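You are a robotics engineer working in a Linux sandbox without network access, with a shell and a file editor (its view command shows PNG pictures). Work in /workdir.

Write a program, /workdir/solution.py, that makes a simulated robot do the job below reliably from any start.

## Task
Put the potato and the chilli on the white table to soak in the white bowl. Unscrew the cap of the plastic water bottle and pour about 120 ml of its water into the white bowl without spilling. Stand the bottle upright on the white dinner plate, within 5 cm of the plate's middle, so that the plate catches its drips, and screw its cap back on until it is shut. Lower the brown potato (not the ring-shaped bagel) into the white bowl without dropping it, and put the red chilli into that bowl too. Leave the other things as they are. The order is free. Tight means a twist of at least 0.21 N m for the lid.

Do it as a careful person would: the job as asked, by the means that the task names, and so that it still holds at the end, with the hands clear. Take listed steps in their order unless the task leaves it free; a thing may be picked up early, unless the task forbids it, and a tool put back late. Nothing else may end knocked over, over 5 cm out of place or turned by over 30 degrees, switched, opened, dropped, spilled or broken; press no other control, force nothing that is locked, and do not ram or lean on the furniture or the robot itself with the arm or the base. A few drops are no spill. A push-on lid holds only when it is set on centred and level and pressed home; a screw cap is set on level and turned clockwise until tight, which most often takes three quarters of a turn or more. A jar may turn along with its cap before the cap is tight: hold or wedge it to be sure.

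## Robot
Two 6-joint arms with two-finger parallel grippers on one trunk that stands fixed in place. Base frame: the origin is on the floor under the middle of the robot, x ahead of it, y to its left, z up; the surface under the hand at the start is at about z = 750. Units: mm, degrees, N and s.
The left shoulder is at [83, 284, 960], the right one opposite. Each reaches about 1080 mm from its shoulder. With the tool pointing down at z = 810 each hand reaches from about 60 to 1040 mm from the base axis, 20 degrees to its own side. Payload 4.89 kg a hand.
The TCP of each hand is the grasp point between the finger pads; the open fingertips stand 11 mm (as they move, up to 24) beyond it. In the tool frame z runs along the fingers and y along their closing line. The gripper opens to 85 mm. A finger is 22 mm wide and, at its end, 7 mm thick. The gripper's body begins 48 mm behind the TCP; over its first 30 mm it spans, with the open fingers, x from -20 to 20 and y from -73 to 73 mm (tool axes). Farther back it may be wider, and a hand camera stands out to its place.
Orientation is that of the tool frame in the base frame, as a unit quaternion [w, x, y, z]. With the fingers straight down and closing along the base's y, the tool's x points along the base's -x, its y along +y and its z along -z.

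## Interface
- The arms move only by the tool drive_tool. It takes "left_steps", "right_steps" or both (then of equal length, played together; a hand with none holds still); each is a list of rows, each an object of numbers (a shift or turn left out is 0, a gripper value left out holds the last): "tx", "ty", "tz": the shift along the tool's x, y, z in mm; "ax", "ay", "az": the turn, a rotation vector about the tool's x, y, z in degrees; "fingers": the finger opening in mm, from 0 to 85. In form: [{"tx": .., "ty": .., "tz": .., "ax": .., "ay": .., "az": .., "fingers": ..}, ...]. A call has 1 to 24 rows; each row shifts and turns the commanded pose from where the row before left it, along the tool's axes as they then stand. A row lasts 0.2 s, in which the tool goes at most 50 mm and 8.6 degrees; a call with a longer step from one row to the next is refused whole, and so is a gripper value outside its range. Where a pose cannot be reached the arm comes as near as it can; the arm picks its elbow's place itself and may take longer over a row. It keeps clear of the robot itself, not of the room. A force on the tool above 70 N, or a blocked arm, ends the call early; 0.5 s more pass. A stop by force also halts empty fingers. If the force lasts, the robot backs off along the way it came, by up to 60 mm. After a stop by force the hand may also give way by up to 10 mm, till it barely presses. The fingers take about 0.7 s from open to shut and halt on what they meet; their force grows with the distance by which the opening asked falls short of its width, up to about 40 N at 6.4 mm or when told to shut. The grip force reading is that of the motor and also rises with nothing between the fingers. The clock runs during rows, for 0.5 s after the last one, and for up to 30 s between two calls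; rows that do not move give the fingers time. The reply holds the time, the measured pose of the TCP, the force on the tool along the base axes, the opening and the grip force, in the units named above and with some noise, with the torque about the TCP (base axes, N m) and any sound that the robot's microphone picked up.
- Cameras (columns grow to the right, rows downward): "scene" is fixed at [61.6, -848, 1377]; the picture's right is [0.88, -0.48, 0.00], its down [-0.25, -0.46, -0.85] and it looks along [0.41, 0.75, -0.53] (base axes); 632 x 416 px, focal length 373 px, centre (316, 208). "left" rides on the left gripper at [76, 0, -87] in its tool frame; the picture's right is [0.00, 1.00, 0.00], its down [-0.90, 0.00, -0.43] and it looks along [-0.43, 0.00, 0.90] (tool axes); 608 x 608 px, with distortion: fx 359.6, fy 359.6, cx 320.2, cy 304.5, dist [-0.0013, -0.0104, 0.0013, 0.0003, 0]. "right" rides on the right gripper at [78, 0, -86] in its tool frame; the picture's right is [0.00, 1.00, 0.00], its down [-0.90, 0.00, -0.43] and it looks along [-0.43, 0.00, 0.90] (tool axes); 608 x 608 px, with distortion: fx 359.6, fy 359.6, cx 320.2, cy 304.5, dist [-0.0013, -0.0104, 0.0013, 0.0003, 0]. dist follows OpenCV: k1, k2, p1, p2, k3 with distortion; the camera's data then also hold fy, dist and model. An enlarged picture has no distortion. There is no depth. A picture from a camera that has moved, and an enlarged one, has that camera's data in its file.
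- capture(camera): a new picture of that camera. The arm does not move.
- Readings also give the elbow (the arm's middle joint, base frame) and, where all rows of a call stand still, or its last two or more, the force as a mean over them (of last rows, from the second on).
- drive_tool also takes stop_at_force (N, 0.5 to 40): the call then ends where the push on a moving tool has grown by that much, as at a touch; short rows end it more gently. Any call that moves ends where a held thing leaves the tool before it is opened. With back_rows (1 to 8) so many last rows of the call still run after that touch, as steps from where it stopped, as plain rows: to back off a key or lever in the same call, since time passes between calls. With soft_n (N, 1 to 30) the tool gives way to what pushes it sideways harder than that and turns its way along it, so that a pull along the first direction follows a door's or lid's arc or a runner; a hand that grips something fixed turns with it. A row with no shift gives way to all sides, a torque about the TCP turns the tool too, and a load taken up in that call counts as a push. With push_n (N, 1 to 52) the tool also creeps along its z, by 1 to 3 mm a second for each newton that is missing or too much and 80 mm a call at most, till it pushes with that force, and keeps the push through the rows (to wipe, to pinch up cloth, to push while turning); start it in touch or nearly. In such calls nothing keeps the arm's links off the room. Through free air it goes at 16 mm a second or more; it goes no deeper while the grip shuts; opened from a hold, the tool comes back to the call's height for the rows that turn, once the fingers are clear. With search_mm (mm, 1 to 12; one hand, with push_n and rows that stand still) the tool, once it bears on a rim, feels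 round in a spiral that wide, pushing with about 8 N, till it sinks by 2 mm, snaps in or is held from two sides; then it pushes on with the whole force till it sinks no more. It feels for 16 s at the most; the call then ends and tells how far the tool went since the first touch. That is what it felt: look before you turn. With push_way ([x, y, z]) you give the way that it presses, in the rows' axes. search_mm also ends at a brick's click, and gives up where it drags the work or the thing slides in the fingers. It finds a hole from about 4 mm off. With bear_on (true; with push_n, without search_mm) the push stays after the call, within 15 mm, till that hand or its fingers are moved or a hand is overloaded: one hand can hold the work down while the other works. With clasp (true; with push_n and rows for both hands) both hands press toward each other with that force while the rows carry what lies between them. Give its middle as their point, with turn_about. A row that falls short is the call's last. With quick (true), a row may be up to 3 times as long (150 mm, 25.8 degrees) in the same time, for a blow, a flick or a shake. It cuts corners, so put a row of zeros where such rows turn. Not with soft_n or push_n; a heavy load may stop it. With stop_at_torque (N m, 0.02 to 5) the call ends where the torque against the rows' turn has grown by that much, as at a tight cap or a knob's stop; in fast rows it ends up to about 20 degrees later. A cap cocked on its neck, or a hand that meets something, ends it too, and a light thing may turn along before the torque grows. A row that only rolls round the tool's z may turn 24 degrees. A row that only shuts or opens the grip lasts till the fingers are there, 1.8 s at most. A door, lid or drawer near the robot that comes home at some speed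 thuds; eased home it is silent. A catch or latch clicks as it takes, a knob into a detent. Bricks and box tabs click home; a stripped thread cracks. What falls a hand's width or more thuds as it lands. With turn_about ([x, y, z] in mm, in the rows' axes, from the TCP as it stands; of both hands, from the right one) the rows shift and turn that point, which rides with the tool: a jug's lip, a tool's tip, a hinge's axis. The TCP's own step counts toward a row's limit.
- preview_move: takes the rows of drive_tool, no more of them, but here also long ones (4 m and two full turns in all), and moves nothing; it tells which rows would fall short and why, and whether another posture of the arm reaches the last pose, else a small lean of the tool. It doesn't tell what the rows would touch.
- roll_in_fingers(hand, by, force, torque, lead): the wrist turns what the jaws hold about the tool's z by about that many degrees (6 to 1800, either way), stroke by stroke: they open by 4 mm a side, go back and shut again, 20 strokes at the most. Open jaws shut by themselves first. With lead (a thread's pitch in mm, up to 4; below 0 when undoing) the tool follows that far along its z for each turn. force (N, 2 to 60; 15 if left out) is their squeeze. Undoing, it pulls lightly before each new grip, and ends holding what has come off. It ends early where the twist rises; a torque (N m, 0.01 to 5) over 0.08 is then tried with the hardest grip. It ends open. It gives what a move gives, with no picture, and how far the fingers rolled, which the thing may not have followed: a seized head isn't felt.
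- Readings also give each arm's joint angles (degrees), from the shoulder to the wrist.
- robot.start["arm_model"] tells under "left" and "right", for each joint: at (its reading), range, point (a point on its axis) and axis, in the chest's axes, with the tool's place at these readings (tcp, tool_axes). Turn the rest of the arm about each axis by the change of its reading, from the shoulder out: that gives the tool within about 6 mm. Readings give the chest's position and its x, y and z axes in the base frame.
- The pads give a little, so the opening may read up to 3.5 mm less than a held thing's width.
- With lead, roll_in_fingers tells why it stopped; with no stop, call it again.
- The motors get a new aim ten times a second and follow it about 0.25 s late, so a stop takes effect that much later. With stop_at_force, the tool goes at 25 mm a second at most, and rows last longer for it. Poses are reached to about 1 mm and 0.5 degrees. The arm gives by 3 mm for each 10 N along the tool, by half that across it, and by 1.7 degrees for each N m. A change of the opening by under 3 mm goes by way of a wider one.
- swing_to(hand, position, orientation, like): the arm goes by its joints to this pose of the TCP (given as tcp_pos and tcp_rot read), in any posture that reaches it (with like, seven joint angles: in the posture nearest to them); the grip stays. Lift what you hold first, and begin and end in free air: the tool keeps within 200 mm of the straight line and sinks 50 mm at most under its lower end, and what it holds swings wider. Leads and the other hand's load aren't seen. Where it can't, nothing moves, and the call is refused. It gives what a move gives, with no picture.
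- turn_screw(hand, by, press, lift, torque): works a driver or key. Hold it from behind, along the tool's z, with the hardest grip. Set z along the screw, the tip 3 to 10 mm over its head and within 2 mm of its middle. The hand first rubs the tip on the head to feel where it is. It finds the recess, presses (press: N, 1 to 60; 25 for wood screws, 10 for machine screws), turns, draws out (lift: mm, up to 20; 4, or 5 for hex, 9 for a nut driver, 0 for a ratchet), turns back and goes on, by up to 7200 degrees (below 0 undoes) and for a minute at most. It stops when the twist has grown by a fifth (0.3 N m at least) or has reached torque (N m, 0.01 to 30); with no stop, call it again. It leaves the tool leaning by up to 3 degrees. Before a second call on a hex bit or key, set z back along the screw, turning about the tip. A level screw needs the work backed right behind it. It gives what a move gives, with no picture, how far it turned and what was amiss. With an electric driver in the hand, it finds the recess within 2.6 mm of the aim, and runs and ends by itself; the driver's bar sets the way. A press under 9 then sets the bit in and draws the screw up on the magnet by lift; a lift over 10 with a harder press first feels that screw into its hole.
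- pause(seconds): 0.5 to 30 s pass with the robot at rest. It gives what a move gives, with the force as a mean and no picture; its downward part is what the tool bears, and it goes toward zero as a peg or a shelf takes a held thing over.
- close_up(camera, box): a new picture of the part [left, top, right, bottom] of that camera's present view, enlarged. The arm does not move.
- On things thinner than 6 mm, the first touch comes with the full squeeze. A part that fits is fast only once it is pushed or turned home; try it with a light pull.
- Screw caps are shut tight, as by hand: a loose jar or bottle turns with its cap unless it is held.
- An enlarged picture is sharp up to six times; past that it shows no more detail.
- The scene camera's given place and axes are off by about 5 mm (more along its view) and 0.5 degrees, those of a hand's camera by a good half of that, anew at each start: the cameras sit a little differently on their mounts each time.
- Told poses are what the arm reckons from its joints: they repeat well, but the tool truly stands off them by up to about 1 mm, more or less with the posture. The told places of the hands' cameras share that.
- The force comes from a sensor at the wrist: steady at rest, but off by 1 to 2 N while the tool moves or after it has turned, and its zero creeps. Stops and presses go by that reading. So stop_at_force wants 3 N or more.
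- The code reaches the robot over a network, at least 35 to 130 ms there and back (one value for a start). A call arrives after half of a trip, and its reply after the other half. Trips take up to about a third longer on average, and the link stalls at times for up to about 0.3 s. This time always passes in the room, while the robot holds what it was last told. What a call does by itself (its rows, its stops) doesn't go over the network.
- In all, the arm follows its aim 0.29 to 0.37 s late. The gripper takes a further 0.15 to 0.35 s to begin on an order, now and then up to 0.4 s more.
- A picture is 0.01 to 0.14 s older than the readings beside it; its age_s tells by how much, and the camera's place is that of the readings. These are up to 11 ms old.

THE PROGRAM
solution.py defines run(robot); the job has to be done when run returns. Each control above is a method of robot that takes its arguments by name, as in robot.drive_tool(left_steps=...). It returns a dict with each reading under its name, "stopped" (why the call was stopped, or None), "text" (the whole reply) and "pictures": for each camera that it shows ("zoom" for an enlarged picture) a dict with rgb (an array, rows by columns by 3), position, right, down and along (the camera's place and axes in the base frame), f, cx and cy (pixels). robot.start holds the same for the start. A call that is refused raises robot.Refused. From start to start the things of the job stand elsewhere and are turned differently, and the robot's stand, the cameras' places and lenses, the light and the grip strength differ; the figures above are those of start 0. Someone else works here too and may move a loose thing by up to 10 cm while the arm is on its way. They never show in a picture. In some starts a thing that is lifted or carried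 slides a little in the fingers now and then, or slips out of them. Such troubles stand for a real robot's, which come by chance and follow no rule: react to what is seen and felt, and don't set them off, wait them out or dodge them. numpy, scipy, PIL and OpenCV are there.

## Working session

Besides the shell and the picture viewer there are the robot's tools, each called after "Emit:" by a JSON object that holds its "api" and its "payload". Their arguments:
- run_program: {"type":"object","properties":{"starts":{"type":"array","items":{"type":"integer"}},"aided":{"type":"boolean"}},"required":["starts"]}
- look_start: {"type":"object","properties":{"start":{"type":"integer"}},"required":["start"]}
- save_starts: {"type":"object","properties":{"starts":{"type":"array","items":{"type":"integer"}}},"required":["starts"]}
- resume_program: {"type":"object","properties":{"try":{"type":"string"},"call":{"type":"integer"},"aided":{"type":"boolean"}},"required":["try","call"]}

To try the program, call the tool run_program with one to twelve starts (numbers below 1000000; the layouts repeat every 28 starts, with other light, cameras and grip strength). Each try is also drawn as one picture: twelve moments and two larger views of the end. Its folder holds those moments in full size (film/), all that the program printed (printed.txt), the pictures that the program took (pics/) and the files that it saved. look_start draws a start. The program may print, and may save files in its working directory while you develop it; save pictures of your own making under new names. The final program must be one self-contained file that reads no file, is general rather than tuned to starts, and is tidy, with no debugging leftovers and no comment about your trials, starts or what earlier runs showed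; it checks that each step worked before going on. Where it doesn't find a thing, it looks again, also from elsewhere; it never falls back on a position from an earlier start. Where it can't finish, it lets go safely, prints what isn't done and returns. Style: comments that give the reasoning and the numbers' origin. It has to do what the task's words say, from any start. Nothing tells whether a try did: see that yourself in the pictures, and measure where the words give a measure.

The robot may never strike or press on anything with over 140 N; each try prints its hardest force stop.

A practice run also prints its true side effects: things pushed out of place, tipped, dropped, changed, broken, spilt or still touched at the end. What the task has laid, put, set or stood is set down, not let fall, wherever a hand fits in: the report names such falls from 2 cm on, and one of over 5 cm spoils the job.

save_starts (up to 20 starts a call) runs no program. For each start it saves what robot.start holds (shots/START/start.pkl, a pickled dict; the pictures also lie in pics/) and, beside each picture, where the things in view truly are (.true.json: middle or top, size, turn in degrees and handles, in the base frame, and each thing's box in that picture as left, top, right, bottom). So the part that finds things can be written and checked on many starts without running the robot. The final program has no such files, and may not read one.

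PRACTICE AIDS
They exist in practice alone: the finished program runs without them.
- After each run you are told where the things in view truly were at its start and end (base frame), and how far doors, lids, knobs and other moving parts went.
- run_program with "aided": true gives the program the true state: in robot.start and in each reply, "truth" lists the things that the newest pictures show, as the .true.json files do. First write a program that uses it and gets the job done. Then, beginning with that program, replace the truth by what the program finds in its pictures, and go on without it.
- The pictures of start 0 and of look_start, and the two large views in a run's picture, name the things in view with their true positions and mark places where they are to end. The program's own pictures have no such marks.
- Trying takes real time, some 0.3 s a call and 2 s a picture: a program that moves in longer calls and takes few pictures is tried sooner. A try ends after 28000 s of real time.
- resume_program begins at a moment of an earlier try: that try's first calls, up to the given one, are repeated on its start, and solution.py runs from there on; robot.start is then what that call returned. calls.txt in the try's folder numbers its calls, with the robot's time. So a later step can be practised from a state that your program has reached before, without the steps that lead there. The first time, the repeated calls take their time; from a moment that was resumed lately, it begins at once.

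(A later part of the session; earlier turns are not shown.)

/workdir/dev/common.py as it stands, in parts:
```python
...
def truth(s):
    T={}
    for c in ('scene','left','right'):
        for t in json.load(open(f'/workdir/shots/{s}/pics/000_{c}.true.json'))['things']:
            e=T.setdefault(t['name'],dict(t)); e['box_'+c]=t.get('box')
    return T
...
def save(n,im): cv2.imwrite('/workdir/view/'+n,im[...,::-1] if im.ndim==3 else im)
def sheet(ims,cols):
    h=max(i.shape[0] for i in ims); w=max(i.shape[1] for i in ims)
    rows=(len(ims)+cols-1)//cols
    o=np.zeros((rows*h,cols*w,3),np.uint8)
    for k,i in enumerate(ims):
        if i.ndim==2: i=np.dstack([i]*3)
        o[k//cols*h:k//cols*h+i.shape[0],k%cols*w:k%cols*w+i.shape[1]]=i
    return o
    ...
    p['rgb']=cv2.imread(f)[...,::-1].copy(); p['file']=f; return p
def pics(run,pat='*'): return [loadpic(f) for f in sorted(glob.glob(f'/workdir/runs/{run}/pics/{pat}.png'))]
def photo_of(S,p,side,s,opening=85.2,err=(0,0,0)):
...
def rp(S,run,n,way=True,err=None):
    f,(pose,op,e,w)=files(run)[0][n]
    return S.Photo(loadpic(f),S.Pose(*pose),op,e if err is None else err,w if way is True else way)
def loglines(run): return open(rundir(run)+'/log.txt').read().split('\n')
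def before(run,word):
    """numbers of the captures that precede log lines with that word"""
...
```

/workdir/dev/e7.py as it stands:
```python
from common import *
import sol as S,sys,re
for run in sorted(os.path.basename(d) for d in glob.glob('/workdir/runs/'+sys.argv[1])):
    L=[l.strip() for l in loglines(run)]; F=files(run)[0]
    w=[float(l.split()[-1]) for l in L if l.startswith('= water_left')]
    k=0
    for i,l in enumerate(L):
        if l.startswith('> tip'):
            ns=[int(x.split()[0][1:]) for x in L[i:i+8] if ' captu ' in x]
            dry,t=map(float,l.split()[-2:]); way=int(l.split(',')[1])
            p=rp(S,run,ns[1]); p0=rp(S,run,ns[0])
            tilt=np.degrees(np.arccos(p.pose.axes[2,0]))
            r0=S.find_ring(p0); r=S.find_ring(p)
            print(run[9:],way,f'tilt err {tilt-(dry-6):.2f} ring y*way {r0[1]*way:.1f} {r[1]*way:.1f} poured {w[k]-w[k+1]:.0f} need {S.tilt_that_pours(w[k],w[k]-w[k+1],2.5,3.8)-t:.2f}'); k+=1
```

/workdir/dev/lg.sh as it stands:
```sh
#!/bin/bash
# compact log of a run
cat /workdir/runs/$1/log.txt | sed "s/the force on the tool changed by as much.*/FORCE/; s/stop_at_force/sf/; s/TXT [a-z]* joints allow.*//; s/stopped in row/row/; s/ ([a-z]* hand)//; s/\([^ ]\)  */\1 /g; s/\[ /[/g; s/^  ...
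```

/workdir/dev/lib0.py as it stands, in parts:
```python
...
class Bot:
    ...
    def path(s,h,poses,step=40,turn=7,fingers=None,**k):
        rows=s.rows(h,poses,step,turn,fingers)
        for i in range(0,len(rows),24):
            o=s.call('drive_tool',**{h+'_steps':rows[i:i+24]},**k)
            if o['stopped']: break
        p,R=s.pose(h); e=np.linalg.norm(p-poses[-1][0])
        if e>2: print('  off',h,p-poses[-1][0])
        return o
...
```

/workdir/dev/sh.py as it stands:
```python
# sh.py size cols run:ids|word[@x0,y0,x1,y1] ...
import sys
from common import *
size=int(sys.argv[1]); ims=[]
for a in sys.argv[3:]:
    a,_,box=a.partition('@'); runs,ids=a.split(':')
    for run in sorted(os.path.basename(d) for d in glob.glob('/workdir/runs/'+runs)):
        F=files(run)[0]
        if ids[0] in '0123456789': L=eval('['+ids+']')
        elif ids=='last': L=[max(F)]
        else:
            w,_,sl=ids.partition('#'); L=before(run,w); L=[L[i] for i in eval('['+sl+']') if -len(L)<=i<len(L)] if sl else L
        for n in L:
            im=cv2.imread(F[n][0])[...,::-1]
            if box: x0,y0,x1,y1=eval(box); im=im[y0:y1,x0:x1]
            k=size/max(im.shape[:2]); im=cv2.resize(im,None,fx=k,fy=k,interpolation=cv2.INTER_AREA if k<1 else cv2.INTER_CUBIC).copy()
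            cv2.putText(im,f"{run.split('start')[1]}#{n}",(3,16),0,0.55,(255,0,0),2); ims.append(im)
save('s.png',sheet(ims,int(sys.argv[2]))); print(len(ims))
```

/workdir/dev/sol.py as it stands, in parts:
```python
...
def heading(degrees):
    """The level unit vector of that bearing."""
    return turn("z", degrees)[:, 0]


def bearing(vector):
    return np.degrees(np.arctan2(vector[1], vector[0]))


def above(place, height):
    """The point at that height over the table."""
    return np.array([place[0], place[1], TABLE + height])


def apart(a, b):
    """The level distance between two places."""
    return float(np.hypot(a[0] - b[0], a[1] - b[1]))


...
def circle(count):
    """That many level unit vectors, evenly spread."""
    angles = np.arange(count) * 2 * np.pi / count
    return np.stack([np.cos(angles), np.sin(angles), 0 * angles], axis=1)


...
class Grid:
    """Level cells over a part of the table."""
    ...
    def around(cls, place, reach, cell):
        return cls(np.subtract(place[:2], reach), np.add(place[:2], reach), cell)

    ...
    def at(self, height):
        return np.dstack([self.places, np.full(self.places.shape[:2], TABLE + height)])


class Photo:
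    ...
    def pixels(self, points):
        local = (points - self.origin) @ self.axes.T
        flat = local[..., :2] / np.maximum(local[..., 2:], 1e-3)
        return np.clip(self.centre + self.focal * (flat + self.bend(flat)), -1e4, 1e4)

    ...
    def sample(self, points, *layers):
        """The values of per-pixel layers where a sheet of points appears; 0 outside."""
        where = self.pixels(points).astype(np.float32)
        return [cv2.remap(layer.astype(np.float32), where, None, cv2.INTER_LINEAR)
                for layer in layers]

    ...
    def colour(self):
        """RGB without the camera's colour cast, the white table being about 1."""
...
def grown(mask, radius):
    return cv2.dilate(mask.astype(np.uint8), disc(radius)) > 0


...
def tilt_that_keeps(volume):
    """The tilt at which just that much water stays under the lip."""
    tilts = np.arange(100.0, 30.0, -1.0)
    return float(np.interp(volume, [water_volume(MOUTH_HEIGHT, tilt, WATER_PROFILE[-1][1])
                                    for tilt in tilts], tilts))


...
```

Emit:
{"api": "run_program", "payload": {"starts": [113,114,116,117,118,119,121,123,124,125,127,135], "aided": false}}

```text
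start 113: the program ran to its end; ended at 286 s after 127 calls; force stops 0; side effects: none; picture: runs/010_start113/film.png
truly, at the start (base frame, mm): still water bottle middle [238.0, 243.0, 856.0], turned -106.0 degrees; cereal bowl middle [281.0, -67.0, 784.0], turned -141.0 degrees; dinner plate middle [339.0, -336.0, 762.0], turned 176.0 degrees; potato middle [699.0, 202.0, 774.0], turned -143.0 degrees; chilli middle [862.0, 26.0, 759.0], turned 174.0 degrees; lid middle [238.0, 243.0, 960.0], turned -107.0 degrees; wide usb plug middle [496.0, 338.0, 753.0], turned -140.0 degrees; cross screwdriver middle [560.0, 510.0, 765.0], turned 8.0 degrees; banana middle [695.0, -108.0, 766.0]; raisin bagel middle [660.0, 93.0, 769.0]; takeout bowl middle [769.0, -242.0, 785.0], turned 0.0 degrees
truly, at the end (base frame, mm): still water bottle middle [333.0, -326.0, 863.0], turned -75.0 degrees; cereal bowl middle [282.0, -68.0, 784.0], turned -141.0 degrees; dinner plate middle [339.0, -336.0, 762.0], turned 176.0 degrees; potato middle [291.0, -71.0, 783.0], turned -145.0 degrees; chilli middle [259.0, -49.0, 788.0], turned -137.0 degrees; lid middle [333.0, -326.0, 966.0], turned -15.0 degrees; laptop lid middle [688.0, 795.0, 871.0], turned to 108.1 degrees (shut 0.0, open 125.0); cross screwdriver middle [560.0, 510.0, 765.0], turned 8.0 degrees; laptop middle [543.0, 795.0, 758.0], turned -90.0 degrees
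truly, parts that move: laptop lid turns from 0 (shut) to 125 (open) degrees: 108.1 at the start, 108.1 to 108.1 on the way, 108.1 at the end; laptop power button slides from 0 (shut) to 2 (open) mm: -0 at the start, -0 to -0 on the way, -0 at the end
calls 127 wall 1185 = water_left 373.3 = water_left 280.1 = water_left 252.5

start 114: the program ran to its end; ended at 304 s after 137 calls; force stops 0; side effects: none; picture: runs/010_start114/film.png
truly, at the start (base frame, mm): still water bottle middle [798.0, 138.0, 856.0], turned 46.0 degrees; cereal bowl middle [599.0, 111.0, 784.0], turned -58.0 degrees; dinner plate middle [638.0, -271.0, 762.0], turned -74.0 degrees; potato middle [949.0, 385.0, 774.0], turned -172.0 degrees; chilli middle [735.0, 263.0, 759.0], turned 165.0 degrees; lid middle [798.0, 138.0, 960.0], turned 46.0 degrees
truly, at the end (base frame, mm): still water bottle middle [636.0, -270.0, 863.0], turned 36.0 degrees; cereal bowl middle [599.0, 108.0, 784.0], turned -57.0 degrees; dinner plate middle [638.0, -271.0, 762.0], turned -74.0 degrees; potato middle [595.0, 101.0, 782.0], turned -175.0 degrees; chilli middle [600.0, 75.0, 813.0], turned -175.0 degrees; wide usb plug middle [746.0, 438.0, 753.0], turned -140.0 degrees
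truly, parts that move: clamp jaw slides from -27 (shut) to 30 (open) mm: -0.8 at the start, -0.8 to -0.8 on the way, -0.8 at the end
calls 137 wall 1237 = water_left 363.4 = water_left 261.7 = water_left 245.7

start 116: the program ran to its end; ended at 307 s after 132 calls; force stops 0; side effects: none; picture: runs/010_start116/film.png
truly, at the start (base frame, mm): still water bottle middle [550.0, 79.0, 856.0], turned -89.0 degrees; cereal bowl middle [711.0, -59.0, 784.0], turned -113.0 degrees; dinner plate middle [603.0, -368.0, 762.0], turned 19.0 degrees; potato middle [605.0, 237.0, 774.0], turned -13.0 degrees; chilli middle [947.0, 12.0, 759.0], turned -2.0 degrees; lid middle [550.0, 79.0, 960.0], turned -89.0 degrees
truly, at the end (base frame, mm): still water bottle middle [598.0, -368.0, 863.0], turned -139.0 degrees; cereal bowl middle [714.0, -62.0, 784.0], turned -109.0 degrees; dinner plate middle [603.0, -368.0, 762.0], turned 19.0 degrees; potato middle [713.0, -57.0, 782.0], turned 9.0 degrees; chilli middle [728.0, -91.0, 790.0], turned 14.0 degrees; lid middle [598.0, -368.0, 966.0], turned -79.0 degrees; wide usb plug middle [796.0, 338.0, 753.0], turned -140.0 degrees
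calls 132 wall 1277 = water_left 367.2 = water_left 270.9 = water_left 247.2

start 117: the program ran to its end; ended at 315 s after 128 calls; force stops 0; side effects: none; picture: runs/010_start117/film.png
truly, at the start (base frame, mm): still water bottle middle [282.0, 244.0, 856.0], turned -135.0 degrees; cereal bowl middle [481.0, 98.0, 784.0], turned 83.0 degrees; dinner plate middle [376.0, -226.0, 762.0], turned 79.0 degrees; potato middle [634.0, 261.0, 774.0], turned 101.0 degrees; chilli middle [874.0, 164.0, 759.0], turned -57.0 degrees; lid middle [282.0, 244.0, 960.0], turned -135.0 degrees; wide usb plug middle [546.0, 388.0, 753.0], turned -140.0 degrees
truly, at the end (base frame, mm): still water bottle middle [372.0, -228.0, 863.0], turned -133.0 degrees; cereal bowl middle [478.0, 100.0, 784.0], turned 84.0 degrees; dinner plate middle [376.0, -226.0, 762.0], turned 79.0 degrees; potato middle [485.0, 94.0, 782.0], turned 59.0 degrees; chilli middle [452.0, 112.0, 788.0], turned -119.0 degrees; lid middle [372.0, -228.0, 966.0], turned -75.0 degrees
calls 128 wall 1193 = water_left 366.5 = water_left 267.8 = water_left 247.9

start 118: the program ran to its end; ended at 306 s after 132 calls; force stops 0; side effects: none; picture: runs/010_start118/film.png
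truly, at the start (base frame, mm): still water bottle middle [482.0, 413.0, 856.0], turned -44.0 degrees; cereal bowl middle [492.0, 256.0, 784.0], turned 68.0 degrees; dinner plate middle [555.0, -259.0, 762.0], turned 135.0 degrees; potato middle [848.0, 337.0, 774.0], turned -40.0 degrees; chilli middle [1013.0, 185.0, 759.0], turned 22.0 degrees; lid middle [482.0, 413.0, 960.0], turned -44.0 degrees; wide usb plug middle [696.0, 438.0, 753.0], turned -140.0 degrees; cross screwdriver middle [760.0, 610.0, 765.0], turned 8.0 degrees
truly, at the end (base frame, mm): still water bottle middle [556.0, -259.0, 863.0], turned -115.0 degrees; cereal bowl middle [495.0, 256.0, 784.0], turned 67.0 degrees; dinner plate middle [555.0, -259.0, 762.0], turned 135.0 degrees; potato middle [505.0, 256.0, 782.0], turned -101.0 degrees; chilli middle [464.0, 270.0, 796.0], turned 48.0 degrees; lid middle [556.0, -259.0, 966.0], turned -56.0 degrees
calls 132 wall 1208 = water_left 364.2 = water_left 260.2 = water_left 249.5

start 119: the program ran to its end; ended at 329 s after 141 calls; force stops 0; side effects: none; picture: runs/010_start119/film.png
truly, at the start (base frame, mm): still water bottle middle [642.0, 369.0, 856.0], turned 126.0 degrees; cereal bowl middle [691.0, -30.0, 784.0], turned 0.0 degrees; dinner plate middle [721.0, -279.0, 762.0], turned 10.0 degrees; potato middle [832.0, 241.0, 774.0], turned -110.0 degrees; chilli middle [891.0, -10.0, 759.0], turned -163.0 degrees; lid middle [642.0, 369.0, 960.0], turned 126.0 degrees; wide usb plug middle [796.0, 338.0, 753.0], turned -140.0 degrees
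truly, at the end (base frame, mm): still water bottle middle [720.0, -284.0, 863.0], turned 58.0 degrees; cereal bowl middle [693.0, -29.0, 784.0], turned -1.0 degrees; dinner plate middle [721.0, -279.0, 762.0], turned 10.0 degrees; potato middle [686.0, -22.0, 782.0], turned -151.0 degrees; chilli middle [714.0, -49.0, 787.0], turned 41.0 degrees; lid middle [720.0, -284.0, 966.0], turned 116.0 degrees
truly, parts that move: laptop power button slides from 0 (shut) to 2 (open) mm: -0 at the start, -0 to -0 on the way, -0 at the end
calls 141 wall 1254 = water_left 364.9 = water_left 262.5 = water_left 251.8

start 121: the program ran to its end; ended at 323 s after 143 calls; force stops 0; side effects: none; picture: runs/010_start121/film.png
truly, at the start (base frame, mm): still water bottle middle [735.0, -156.0, 856.0], turned -134.0 degrees; cereal bowl middle [810.0, 20.0, 784.0], turned 76.0 degrees; dinner plate middle [900.0, 297.0, 762.0], turned 90.0 degrees; potato middle [919.0, -279.0, 774.0], turned -91.0 degrees; chilli middle [419.0, 146.0, 759.0], turned -158.0 degrees; lid middle [735.0, -156.0, 960.0], turned -134.0 degrees; banana middle [555.0, 158.0, 766.0]; takeout bowl middle [481.0, 292.0, 785.0], turned 180.0 degrees
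truly, at the end (base frame, mm): still water bottle middle [901.0, 296.0, 863.0], turned -105.0 degrees; cereal bowl middle [812.0, 20.0, 784.0], turned 76.0 degrees; dinner plate middle [900.0, 297.0, 762.0], turned 90.0 degrees; potato middle [823.0, 21.0, 782.0], turned -93.0 degrees; chilli middle [780.0, -2.0, 792.0], turned -86.0 degrees; laptop lid middle [562.0, -745.0, 871.0], turned to 108.1 degrees (shut 0.0, open 125.0); lid middle [901.0, 296.0, 966.0], turned -47.0 degrees; pencil middle [464.0, -620.0, 754.0], turned 156.0 degrees; laptop middle [707.0, -745.0, 758.0], turned 90.0 degrees; takeout bowl middle [481.0, 292.0, 785.0], turned 180.0 degrees; cross screwdriver middle [690.0, -460.0, 765.0], turned -172.0 degrees
truly, parts that move: laptop power button slides from 0 (shut) to 2 (open) mm: -0 at the start, -0 to -0 on the way, -0 at the end; laptop lid turns from 0 (shut) to 125 (open) degrees: 108.1 at the start, 108.1 to 108.1 on the way, 108.1 at the end; clamp jaw slides from -27 (shut) to 30 (open) mm: -0.8 at the start, -0.8 to -0.8 on the way, -0.8 at the end; clamp release lever turns from 0 (shut) to 20 (open) degrees: -0 at the start, -0 to -0 on the way, -0 at the end
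calls 143 wall 1271 = water_left 368.0 = water_left 273.2 = water_left 249.5

start 123: the program ran to its end; ended at 315 s after 137 calls; force stops 0; side effects: none; picture: runs/010_start123/film.png
truly, at the start (base frame, mm): still water bottle middle [507.0, 191.0, 856.0], turned 137.0 degrees; cereal bowl middle [737.0, 148.0, 784.0], turned -80.0 degrees; dinner plate middle [755.0, -198.0, 762.0], turned 84.0 degrees; potato middle [637.0, 463.0, 774.0], turned 128.0 degrees; chilli middle [1048.0, 244.0, 759.0], turned -51.0 degrees; lid middle [507.0, 191.0, 960.0], turned 137.0 degrees; wide usb plug middle [746.0, 438.0, 753.0], turned -140.0 degrees; cross screwdriver middle [810.0, 610.0, 765.0], turned 8.0 degrees
truly, at the end (base frame, mm): still water bottle middle [754.0, -196.0, 863.0], turned 98.0 degrees; cereal bowl middle [739.0, 147.0, 784.0], turned -80.0 degrees; dinner plate middle [755.0, -198.0, 762.0], turned 84.0 degrees; potato middle [732.0, 149.0, 782.0], turned 87.0 degrees; chilli middle [768.0, 141.0, 788.0], turned 76.0 degrees; lid middle [754.0, -196.0, 966.0], turned 157.0 degrees; cross screwdriver middle [810.0, 610.0, 765.0], turned 8.0 degrees; carrot middle [790.0, -550.0, 766.0], turned 75.0 degrees
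calls 137 wall 1216 = water_left 361.9 = water_left 257.1 = water_left 244.9

start 124: the program ran to its end; ended at 323 s after 141 calls; force stops 0; side effects: none; picture: runs/010_start124/film.png
truly, at the start (base frame, mm): still water bottle middle [429.0, 426.0, 856.0], turned -11.0 degrees; cereal bowl middle [635.0, -16.0, 784.0], turned 138.0 degrees; dinner plate middle [666.0, -296.0, 762.0], turned -87.0 degrees; potato middle [627.0, 195.0, 774.0], turned 49.0 degrees; chilli middle [960.0, 220.0, 759.0], turned 67.0 degrees; lid middle [429.0, 426.0, 960.0], turned -11.0 degrees; wide usb plug middle [696.0, 388.0, 753.0], turned -140.0 degrees
truly, at the end (base frame, mm): still water bottle middle [670.0, -299.0, 863.0], turned -111.0 degrees; cereal bowl middle [636.0, -19.0, 784.0], turned 140.0 degrees; dinner plate middle [666.0, -296.0, 762.0], turned -87.0 degrees; potato middle [627.0, -16.0, 782.0], turned 50.0 degrees; chilli middle [657.0, -39.0, 787.0], turned 42.0 degrees; cross screwdriver middle [760.0, 560.0, 765.0], turned 8.0 degrees
calls 141 wall 1234 = water_left 365.7 = water_left 270.9 = water_left 243.4

start 125: the program ran to its end; ended at 360 s after 152 calls; force stops 0; side effects: none; picture: runs/010_start125/film.png
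truly, at the start (base frame, mm): still water bottle middle [409.0, 242.0, 856.0], turned -104.0 degrees; cereal bowl middle [584.0, -79.0, 784.0], turned 3.0 degrees; dinner plate middle [470.0, -335.0, 762.0], turned -105.0 degrees; potato middle [706.0, 275.0, 774.0], turned 100.0 degrees; chilli middle [908.0, 114.0, 759.0], turned -12.0 degrees; lid middle [409.0, 242.0, 960.0], turned -104.0 degrees; wide usb plug middle [596.0, 338.0, 753.0], turned -140.0 degrees; banana middle [795.0, -108.0, 766.0]
truly, at the end (base frame, mm): still water bottle middle [475.0, -334.0, 863.0], turned 174.0 degrees; cereal bowl middle [584.0, -79.0, 784.0], turned 3.0 degrees; dinner plate middle [470.0, -335.0, 762.0], turned -105.0 degrees; potato middle [583.0, -70.0, 782.0], turned 36.0 degrees; chilli middle [589.0, -107.0, 787.0], turned 12.0 degrees; lid middle [475.0, -334.0, 966.0], turned -126.0 degrees; laptop lid middle [788.0, 795.0, 871.0], turned to 108.1 degrees (shut 0.0, open 125.0); cross screwdriver middle [660.0, 510.0, 765.0], turned 8.0 degrees
truly, parts that move: laptop lid turns from 0 (shut) to 125 (open) degrees: 108.1 at the start, 108.1 to 108.1 on the way, 108.1 at the end; laptop power button slides from 0 (shut) to 2 (open) mm: -0 at the start, -0 to -0 on the way, -0 at the end
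calls 152 wall 1375 = water_left 368.0 = water_left 264.8 = water_left 257.1 = water_left 241.8

start 127: the program ran to its end; ended at 297 s after 136 calls; force stops 0; side effects: none; picture: runs/010_start127/film.png
truly, at the start (base frame, mm): still water bottle middle [394.0, -76.0, 856.0], turned -155.0 degrees; cereal bowl middle [437.0, 99.0, 784.0], turned -124.0 degrees; dinner plate middle [581.0, -374.0, 762.0], turned 88.0 degrees; potato middle [518.0, 328.0, 774.0], turned 171.0 degrees; chilli middle [988.0, -54.0, 759.0], turned 34.0 degrees; lid middle [394.0, -76.0, 960.0], turned -155.0 degrees
truly, at the end (base frame, mm): still water bottle middle [578.0, -372.0, 863.0], turned 176.0 degrees; cereal bowl middle [433.0, 97.0, 784.0], turned -125.0 degrees; dinner plate middle [581.0, -374.0, 762.0], turned 88.0 degrees; potato middle [425.0, 91.0, 782.0], turned 107.0 degrees; chilli middle [457.0, 112.0, 788.0], turned 115.0 degrees; lid middle [578.0, -372.0, 966.0], turned -135.0 degrees; wide usb plug middle [646.0, 288.0, 753.0], turned -140.0 degrees
calls 136 wall 1172 = water_left 364.2 = water_left 260.9 = water_left 249.5

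start 135: the program ran to its end; ended at 327 s after 144 calls; force stops 0; side effects: none; picture: runs/010_start135/film.png
truly, at the start (base frame, mm): still water bottle middle [794.0, 207.0, 856.0], turned -40.0 degrees; cereal bowl middle [542.0, 26.0, 784.0], turned 82.0 degrees; dinner plate middle [701.0, -315.0, 762.0], turned -1.0 degrees; potato middle [582.0, 443.0, 774.0], turned 8.0 degrees; chilli middle [799.0, 29.0, 759.0], turned -110.0 degrees; lid middle [794.0, 207.0, 960.0], turned -40.0 degrees; wide usb plug middle [746.0, 438.0, 753.0], turned -140.0 degrees; cross screwdriver middle [810.0, 610.0, 765.0], turned 8.0 degrees
truly, at the end (base frame, mm): still water bottle middle [701.0, -317.0, 863.0], turned -87.0 degrees; cereal bowl middle [538.0, 21.0, 784.0], turned 84.0 degrees; dinner plate middle [701.0, -315.0, 762.0], turned -1.0 degrees; potato middle [529.0, 10.0, 784.0], turned -30.0 degrees; chilli middle [549.0, 47.0, 787.0], turned 156.0 degrees
calls 144 wall 1413 = water_left 363.4 = water_left 259.4 = water_left 254.8 = water_left 232.7
```

```bash
cd /workdir/dev; python sh.py 300 6 "010*:last@120,60,520,400" && python e7.py '010*' | awk '{print $1,$2,$11,$13}' | tr '\n' '|'; echo; python st.py '010*' steps; ./lg.sh 010_start114 | tail -42;  python st.py '010_start1[23]5' pour
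```

```text
12
113 1 93 -0.38|113 1 28 -0.33|114 -1 102 0.10|114 -1 16 -0.11|116 1 96 -0.14|116 1 24 -0.18|117 -1 99 -0.09|117 -1 20 -0.20|118 -1 104 0.18|118 -1 11 -0.24|119 -1 102 0.17|119 -1 11 -0.34|121 1 95 -0.26|121 1 24 -0.38|123 -1 105 0.23|123 -1 12 0.01|124 1 95 -0.25|124 1 27 -0.13|125 1 103 0.17|125 1 8 -0.59|125 1 15 -0.05|127 1 103 0.15|127 1 11 -0.22|135 -1 104 0.22|135 -1 5 -0.74|135 -1 22 0.02|
113 {'look_again': 7, 'tip': 2} -330 39 
114 {'look_again': 9, 'tip': 2} search_mm -330 38 
116 {'look_again': 7, 'tip': 2} -330 39 
117 {'look_again': 7, 'tip': 2} -330 37 
118 {'look_again': 7, 'tip': 2} search_mm -330 38 
119 {'look_again': 9, 'tip': 2} search_mm -330 39 
121 {'stand_bottle': 3, 'set_bottle_down': 3, 'look_again': 6, 'tip': 2} search_mm -330 39 
123 {'look_again': 9, 'tip': 2} -330 38 
124 {'stand_bottle': 3, 'set_bottle_down': 3, 'look_again': 6, 'tip': 2} search_mm -330 38 
125 {'stand_bottle': 3, 'set_bottle_down': 3, 'look_again': 7, 'tip': 3} -330 38 
127 {'stand_bottle': 3, 'set_bottle_down': 3, 'look_again': 6, 'tip': 2} search_mm -330 39 
135 {'look_again': 8, 'tip': 3} -330 39 
#112 drive l9 t256 w1132 p[744.7 271.6 906.8] F[-1. 0.3 0.1] g85.3/0.0 
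#113 captu l t256 w1134
= find_in_bowl chilli None
= locate chilli [741.9 264.6]
#114 drive l5 t258 w1137 p[745. 270.4 811.8] F[-0.9 0.1 0.2] g39.9/0.0 
#115 drive l9 t261 w1142 p[744.7 270.6 776.3] F[0.6 -0.4 -1. ] g39.9/0.1 {'sf': 6}
#116 drive l2 t262 w1146 p[744.7 270.6 776.2] F[0.4 -0.1 -1.1] g18.1/31.9 
#117 drive l4 t264 w1149 p[744.8 270.8 796.5] F[0. 0.4 -0.5] g17.6/31.2 
#118 drive l6 t266 w1152 p[744.3 270.5 907. ] F[0.4 0.6 -0.4] g17.6/31.8 
= pick True
> lay left
#119 drive l8 t268 w1158 p[607.2 146.6 953.8] F[-0.2 -0.9 -0.7] g17.6/31.9 
> look_again right bowl
#120 drive r6 t271 w1164 p[594.8 22.8 1195.7] F[-1.2 -0.8 0.8] g85.3/0.1 
#121 captu r t271 w1166
= locate bowl [581.5 131.6]
= look_again 26.7
#122 drive l6 t273 w1171 p[582.8 159.6 930. ] F[0.4 0. 0.1] g17.6/32.3 
> look_again right bowl
#123 drive r5 t275 w1175 p[580.4 9.4 1061.2] F[-1.4 0.2 0.8] g85.3/0.1 
#124 captu r t275 w1177
= locate bowl [595.7 104. ]
= look_again 31.1
#125 drive r14 t279 w1187 p[448.6 -478.8 1150.7] F[-0.5 -0.1 0.8] g85.3/0.2 
#126 drive l5 t281 w1191 p[604.6 84.1 962.1] F[0.8 -0.4 -0.3] g17.6/31.5 
> look_again right bowl
#127 drive r14 t285 w1199 p[595.3 -87. 1159.1] F[-1.3 0.3 1.3] g85.3/0.0 
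#128 captu r t285 w1201
= locate bowl [597. 102.5]
= look_again 2.0
#129 drive l6 t287 w1205 p[606.7 82.6 867.2] F[0.8 -0.1 0.3] g17.6/31.9 
#130 drive l17 t291 w1214 p[606.4 83.2 831.3] F[0. 1.4 0. ] g17.6/31.9 {'sf': 3} STOP row 17: FORCE
#131 drive l2 t293 w1218 p[606.4 83.2 831.3] F[0.5 0.7 -0.7] g26.5/0.1 
#132 drive l6 t295 w1221 p[606.6 82.8 871.2] F[0.4 -0.2 -1.1] g26.5/0.2 
#133 drive l6 t297 w1224 p[606.6 82.3 993.1] F[0.3 0.4 -1.1] g26.5/0.1 
#134 drive l2 t298 w1226 p[606.5 82.2 993.2] F[-0.5 -0.1 -0.7] g85.3/0.0 
#135 captu l t298 w1228
= find_in_bowl chilli [612.2 81.3] 1.25
= locate chilli [612.2 81.3]
> clear_hands
#136 drive r11 t302 w1233 p[298.9 -328.4 1270.7] F[-0.6 -0.5 0.9] g85.3/0.1 
#137 drive l8 t304 w1237 p[600.4 329.1 1150.7] F[-0.9 -0.4 -0.5] g85.3/0.0 
125 r (30, 1, 127.0) 76.2 85.8 [83.5 -0.3 0.1] [83.3 0.6 0. ] [16:t100, 6:t103, 21:t108, :t112, 19:t116] r (30, 1, 127.0) 81.1 85.6 [83.5 -0.9 0.2] [83.8 0.3 0.1] [17:t125, 5:t128, 10:t130, :t134, 19:t138] r (30, 1, 127.0) 81.4 86.0 [83.5 -0.2 0. ] [83.8 0.6 0.1] [17:t148, 6:t150, 11:t153, :t157, 19:t161] => [103, 111, 126]
135 l (-15, -1, 127.0) 76.4 86.0 [84.1 -1. 0.6] [83.9 -1.1 6.9] [16:t106, 6:t108, 21:t113, :t117, 19:t121] l (-15, -1, 127.0) 81.3 85.7 [84. -1. 0.] [84. -0.5 6.1] [17:t129, 5:t132, 10:t134, :t138, 19:t142] l (-15, -1, 127.0) 81.5 86.5 [84.2 -1.1 0.2] [84.1 -0.3 5.5] [17:t151, 6:t153, 11:t156, :t159, 19:t164] => [104, 109, 131]
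```

View /workdir/view/s.png

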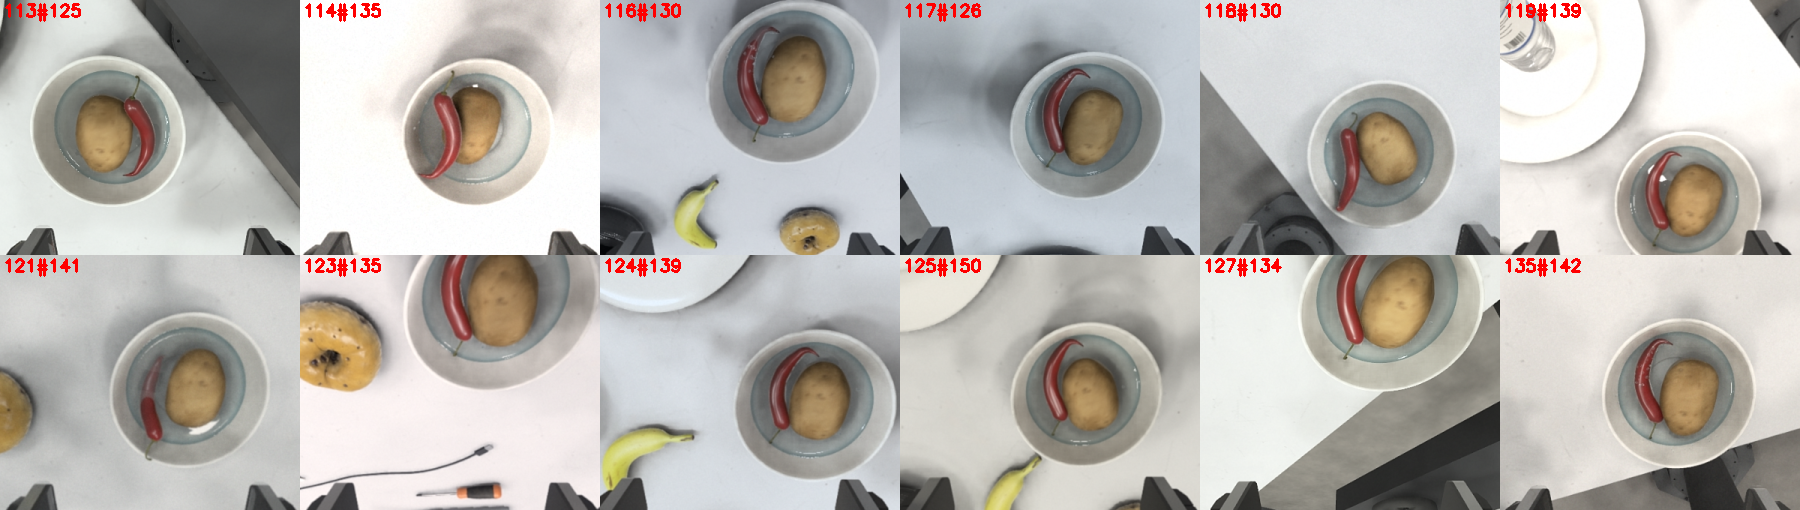

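```bash
cd /workdir/dev && cat > e10.py <<'E'
from common import *
import sol as S,sys,re
# errors of logged bowl locations
ims=[]
for run in sorted(os.path.basename(d) for d in glob.glob('/workdir/runs/'+sys.argv[1])):
    s=int(run.split('start')[1]); c=np.array(truth(s%28)['cereal bowl']['centre'][:2]); o=run[9:]
    Ls=[l for l in loglines(run) if 'locate bowl' in l]
    for n,L in zip(before(run,'locate bowl'),Ls):
        if 'None' in L: o+=f' #{n}:None'; continue
        q=np.array(L[L.index('[')+1:L.index(']')].split(),float); e=S.apart(q,c); o+=f' #{n}:{e:.0f}'
        if e>7:
            p=rp(S,run,n); im=p.rgb.copy(); im[~p.clear]=im[~p.clear]*[1,.6,1]
            for m,col in((q,(255,0,0)),(c,(0,200,0))):
                for u in p.pixels(S.above(m,67)+74.5*S.circle(40)): cv2.circle(im,(int(round(u[0])),int(round(u[1]))),1,col,-1)
            u=p.pixels(S.above(c,67)); im=cv2.resize(cv2.getRectSubPix(im,(220,220),tuple(map(float,u))),(400,400),interpolation=cv2.INTER_CUBIC)
            cv2.putText(im,f"{run[9:]}#{n}",(3,16),0,0.55,(255,0,0),2); ims.append(im)
    print(o)
save('s.png',sheet(ims[:12],4))
E
python e10.py '010*'
```

```text
113 #8:3 #42:4 #46:3 #54:3 #58:4 #101:1 #118:1
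114 #8:3 #43:5 #47:5 #55:5 #59:5 #104:4 #121:27 #124:8 #128:9
116 #8:5 #43:5 #47:4 #55:6 #59:4 #104:7 #122:6
117 #8:3 #41:3 #45:3 #53:3 #57:3 #101:2 #119:2
118 #8:3 #44:2 #48:3 #56:2 #60:2 #106:2 #123:4
119 #8:2 #44:3 #48:3 #56:3 #60:3 #107:2 #126:53 #129:2 #132:1
121 #8:2 #43:4 #47:3 #55:4 #59:2 #115:1 #134:5
123 #8:1 #43:2 #47:2 #55:1 #59:3 #104:2 #121:122 #124:10 #128:6
124 #8:5 #42:1 #46:1 #54:1 #58:1 #115:4 #132:3
125 #8:4 #41:1 #45:2 #53:2 #57:2 #65:2 #69:2 #125:1 #143:2
127 #8:2 #39:2 #43:2 #51:2 #55:2 #109:6 #127:5
135 #8:2 #43:2 #47:2 #55:1 #59:2 #67:1 #71:2 #117:3 #135:9
```

View /workdir/view/s.png

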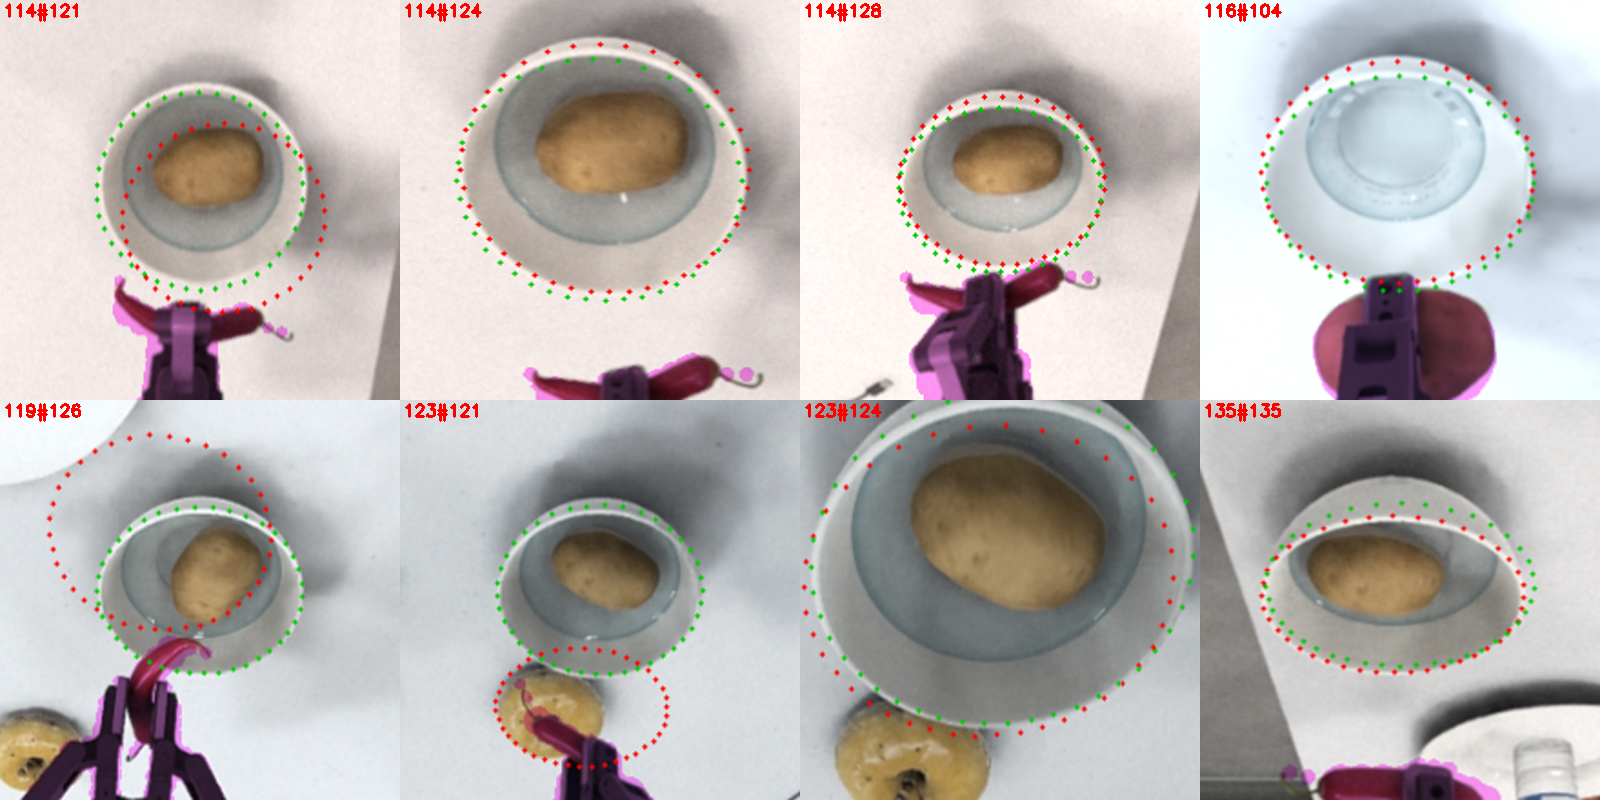

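```bash
cd /workdir/dev && cat > rimset.py <<'E'
from common import *
import sol as S
def rimset(pats,name):
    out=[]
    for pat in pats:
      for run in sorted(os.path.basename(d) for d in glob.glob('/workdir/runs/'+pat)):
        s=int(run.split('start')[1]); c=np.array(truth(s%28)[{'bowl':'cereal bowl','plate':'dinner plate'}[name]]['centre'][:2])
        lay=before(run,'locate potato')[-1]
        for n in before(run,'locate '+name)[1:]: out.append((run,n,c,n>lay))
    return out
E
cat > e11.py <<'E'
from rimset import *
from scipy import ndimage
from scipy.signal import fftconvolve
D=rimset(['008*','009*','010*'],'bowl'); print(len(D))
R={}
for run,n,c,late in D:
    photo=rp(S,run,n); grid=S.Grid.around(c,225,1.5); radius=74.5
    span = np.arange(-int(radius / grid.cell) - 5, int(radius / grid.cell) + 6) * grid.cell
    off = span[:, None] + 1j * span[None, :]
    def ring(r): k=np.exp(-0.5 * ((abs(off) - r) / 1.5) ** 2); return k/k.sum()
    grey, clear = photo.sample(grid.at(67), photo.colour.mean(2), photo.clear); clear = ~S.grown(clear < 0.99, 3)
    slope = (ndimage.gaussian_filter(grey, 0.8, order=(1, 0)) + 1j * ndimage.gaussian_filter(grey, 0.8, order=(0, 1)))
    e=clear*slope/np.hypot(abs(slope),0.012); den=np.maximum(fftconvolve(clear,ring(74.5),'same'),0.8)
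    u=fftconvolve(e*e,ring(74.5)*np.exp(-2j*np.angle(off)),'same').real/den
    sg=lambda r: -fftconvolve(e,ring(r)*np.exp(-1j*np.angle(off)),'same').real/den
    d=np.linalg.norm(grid.places-c,axis=2); ins=(d<67)&clear
    R.setdefault('light',[]).append(np.percentile(grey[ins],40))
    for k,score in dict(u=u,i70=sg(70),i71=sg(71),ridge=(sg(70.5)-sg(76))/2,ridge2=(sg(70.5)-0.5*sg(76))/1.5,mix=(u+sg(70.5))/2,mix2=(u+sg(70.5)*2)/3).items():
        best = np.unravel_index(score.argmax(), score.shape)
        near = np.linalg.norm(grid.places - grid.places[best], axis=2) < 6
        w = np.maximum(score[near] - 0.7 * score[best], 0); q=w @ grid.places[near] / w.sum()
        R.setdefault(k,[]).append((S.apart(q,c),late,score[d<8].max(),score[d>15].max(),(q-c)@S.heading(S.bearing(c-photo.origin[:2]))[:2]))
print(np.sort(R.pop('light'))[:10]*100)
for k,v in R.items():
    v=np.array(v); e=v[v[:,1]==0,0]
    print(k,'err mean %.1f'%e.mean(),np.sort(e)[-6:],'late',np.sort(v[v[:,1]==1,0])[-4:],'true',np.sort(v[:,2])[:4]*100,'false',np.sort(v[:,3])[-3:]*100,'ratio',np.sort(v[:,2]/v[:,3])[:4],'radial bias %.1f'%np.median(v[:,4]))
E
python e11.py
```

```text
146
[49.6 52.1 53.5 53.6 54.2 55.5 55.8 56.2 56.5 57.4]
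u err mean 2.6 [5.5 6.  6.3 6.5 6.6 6.8] late [7.8 7.8 8.5 9.1] true [48.4 51.9 53.7 54.7] false [53.1 53.2 63.6] ratio [1.2 1.3 1.3 1.3] radial bias -0.9
i70 err mean 6.7 [  5.6   5.9  45.8  96.7 166.1 199.8] late [ 5.1  5.4  7.  10.7] true [30.4 33.5 34.6 39.3] false [70.  71.  76.3] ratio [0.8 0.9 0.9 1. ] radial bias 0.6
i71 err mean 15.3 [171.1 194.5 199.2 201.1 226.9 229.3] late [ 5.3  5.6  7.3 11.2] true [ 7.6 12.1 24.8 26.7] false [69.7 70.4 71.7] ratio [0.2 0.3 0.7 0.7] radial bias 0.9
ridge err mean 2.4 [5.1 5.4 5.7 5.8 5.8 6. ] late [ 5.5  5.5  5.6 10.5] true [30.8 31.7 34.5 34.9] false [19.5 23.1 30.8] ratio [1.2 1.8 1.9 2.2] radial bias 0.7
ridge2 err mean 2.4 [5.1 5.2 5.5 5.6 5.8 5.9] late [ 5.1  5.6  6.3 10.7] true [33.4 34.2 38.8 40. ] false [32.5 32.6 45.3] ratio [1.1 1.6 1.7 1.7] radial bias 0.7
mix err mean 2.0 [4.  4.1 4.1 4.7 4.8 5.9] late [ 4.7  5.   6.5 10.4] true [34.4 35.1 45.9 46.3] false [54.5 55.6 64.1] ratio [1.1 1.2 1.2 1.2] radial bias 0.3
mix2 err mean 2.2 [4.2 4.2 4.3 5.  5.1 6.1] late [ 4.8  4.8  6.8 10.5] true [33.3 33.4 38.  42.4] false [58.6 58.7 67.1] ratio [1.  1.  1.1 1.2] radial bias 0.5
```

```bash
cd /workdir/dev && cat > e12.py <<'E'
from common import *
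import sol as S,sys,re
from scipy.optimize import least_squares
D=[]
for run in sorted(os.path.basename(d) for p in sys.argv[1:] for d in glob.glob('/workdir/runs/'+p)):
    L=[l.strip() for l in loglines(run)]
    w=[float(l.split()[-1]) for l in L if l.startswith('= water_left')]
    T=[float(l.split()[-1]) for l in L if l.startswith('> tip')]
    if len(w)==len(T)+1: D.append([(w[k],t,w[k]-w[k+1],3.8+1.1*run.startswith('009')) for k,t in enumerate(T)])
V=np.linspace(180,400,30); K=[S.tilt_that_keeps(v) for v in V]
def sim(v,t,hold,k,d,p):
    t0=np.interp(v,V,K)-2; left=v
    end=(t-t0)/2.5+hold; dt=end/150
    for time in np.arange(150)*dt: left-=dt*k*max(min(t0+2.5*time,t)-np.interp(left,V,K)-d,0)**p
    return v-left
for free in ('k','kd','kdp'):
    def res(x):
        k,d,p=x[0],x[1]*('d' in free),x[2] if 'p' in free else 1.5
        return [sim(v,t,h,k,d+o,p)-q for S_,o in zip(D,x[3:]) for v,t,q,h in S_]+list(x[3:]/0.2*2)
    r=least_squares(res,[3.1,0,1.5]+[0]*len(D)); n=sum(map(len,D))
    print(free,np.round(r.x[:3],2).tolist(),'rms %.1f'%np.sqrt(np.mean(r.fun[:n]**2)),'off sd %.2f'%r.x[3:].std(),r.fun[:n])
E
python e12.py '007*' '010*'
python - <<'E'
s=open('/workdir/dev/e11.py').read()
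s=s.replace("dict(u=u,i70=sg(70),i71=sg(71),ridge=(sg(70.5)-sg(76))/2,ridge2=(sg(70.5)-0.5*sg(76))/1.5,mix=(u+sg(70.5))/2,mix2=(u+sg(70.5)*2)/3)","dict(a=(u+sg(70.5)-sg(75.5))/2,b=(u+sg(70)-0.5*sg(75))/2,c=(.5*u+sg(70.5)-sg(75))/2,d=(sg(70.5)-sg(75))/2,e=(sg(71)-sg(75))/2)")
open('/workdir/dev/e11.py','w').write(s)
E
python e11.py
```

```text
k [3.33, -36.2, 18.41] rms 2.4 off sd 0.12 [ 0.5  0.5  0.6 -0.6  0.7 -0.6  1.9 -1.1  2.1 -0.  -0.7  1.4  0.9  0.3  0.3  0.9 -2.   3.2 -2.4  4.1  0.6  1.5 -1.   1.1  2.2 -1.  -3.5  6.4 -0.4 -1.6  2.7 -4.   7.9
 -1. ]
kd [3.87, 0.37, -8.71] rms 2.1 off sd 0.12 [ 0.9 -0.8  1.1 -1.9  1.2 -1.9  2.2 -2.3  2.5 -1.5 -0.1 -0.5  1.4 -1.3  0.9 -0.9 -1.3  1.2 -1.8  2.2  1.1 -0.1 -0.3 -0.9  2.7 -2.6 -2.2  4.8 -1.9 -0.9  0.7 -2.8  6.3
 -2.3]
kdp [11.23, 1.12, 0.63] rms 1.4 off sd 0.16 [-0.4  1.  -0.3  0.1 -0.2  0.1  0.9 -0.1  2.  -0.2  0.1 -0.7  1.  -0.4  0.8 -0.4 -0.7 -0.2 -1.4  0.6  0.6  0.7  0.7 -1.9  2.2 -1.1 -1.6  3.5 -2.7 -0.2 -0.5 -2.9  3.1
 -1.2]
146
[49.6 52.1 53.5 53.6 54.2 55.5 55.8 56.2 56.5 57.4]
a err mean 2.1 [4.2 4.3 4.4 4.4 5.1 5.2] late [5.1 5.3 5.8 9.9] true [53.3 53.3 53.5 57.9] false [36.  36.3 53.6] ratio [1.4 1.8 2.4 2.4] radial bias 0.2
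b err mean 2.0 [4.1 4.2 4.3 4.7 5.  5.4] late [5.1 5.5 5.8 9.6] true [43.4 44.6 48.8 53.9] false [42.1 43.3 59. ] ratio [1.3 1.6 1.6 1.6] radial bias 0.1
c err mean 2.2 [4.7 4.8 4.8 5.  5.1 5.4] late [4.9 5.2 6.2 9.5] true [42.2 42.6 43.  44.1] false [23.6 24.3 36.9] ratio [1.4 1.9 2.6 2.6] radial bias 0.3
d err mean 2.4 [5.1 5.2 5.3 5.5 5.8 6.1] late [5.  5.1 6.2 9.4] true [28.  28.  29.5 32.1] false [17.3 18.3 23.5] ratio [1.4 2.  2.  2.3] radial bias 0.4
e err mean 2.4 [5.1 5.3 5.3 5.4 5.7 6. ] late [5.1 5.3 6.  9.8] true [26.9 27.5 29.  29.9] false [15.8 17.5 22.2] ratio [1.3 2.1 2.2 2.4] radial bias 0.5
```

```bash
cd /workdir/dev && sed -i "s/for free in ('k','kd','kdp')/for free in ('kd',)/; s/else 1.5/else 1.0/" e12.py && python e12.py '007*' '010*' | head -1; python - <<'E'
s=open('/workdir/dev/e11.py').read()
s=s.replace("'bowl'","'plate'").replace("74.5","134").replace("at(67)","at(23)").replace("225","284").replace("d<67","d<120")
s=s[:s.index("dict(a=")]+"dict(u=u,o=-sg(134),a=(u-sg(134))/2,c=(.5*u+sg(130)-sg(134.5))/2,d=(.5*u-sg(134.5))/1.5)"+s[s.index(".items():\n        best"):]
open('/workdir/dev/e13.py','w').write(s)
E
python e13.py
```

```text
kd [7.78, 0.86, -17.26] rms 1.8 off sd 0.13 [ 0.5 -0.1  0.6 -1.1  0.7 -1.2  1.8 -1.5  2.3 -1.  -0.  -0.6  1.3 -0.9  0.9 -0.7 -1.1  0.6 -1.7  1.5  0.9  0.3  0.1 -1.4  2.5 -2.  -2.   4.3 -2.3 -0.7  0.2 -2.9  5.1
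54
[94.  94.5 94.8 95.2 95.4 95.4 95.5 95.6 95.7 95.7]
u err mean 2.3 [4.4 4.4 4.4 4.5 4.7 4.7] late [] true [33.3 34.9 35.5 42.7] false [52.5 52.6 55.7] ratio [1.2 1.2 1.3 1.3] radial bias -0.7
o err mean 2.2 [3.9 4.  4.1 4.2 4.3 6. ] late [] true [38.5 40.6 40.6 46.6] false [30.4 31.  38.5] ratio [1.5 1.8 2.  2.2] radial bias -0.3
a err mean 2.3 [4.  4.1 4.2 4.3 4.3 5.6] late [] true [35.9 37.5 40.1 41.1] false [24.9 25.5 27.5] ratio [2.2 2.7 2.7 2.7] radial bias -0.4
c err mean 2.2 [3.5 3.6 4.  4.  4.3 7.2] late [] true [24.8 28.4 30.4 30.7] false [15.6 17.5 17.6] ratio [2.7 2.7 2.8 2.9] radial bias 0.3
d err mean 2.2 [3.7 3.8 4.  4.  4.1 6.2] late [] true [36.5 39.4 42.3 45.4] false [25.6 27.9 29.5] ratio [2.  2.3 2.5 2.5] radial bias -0.2
```

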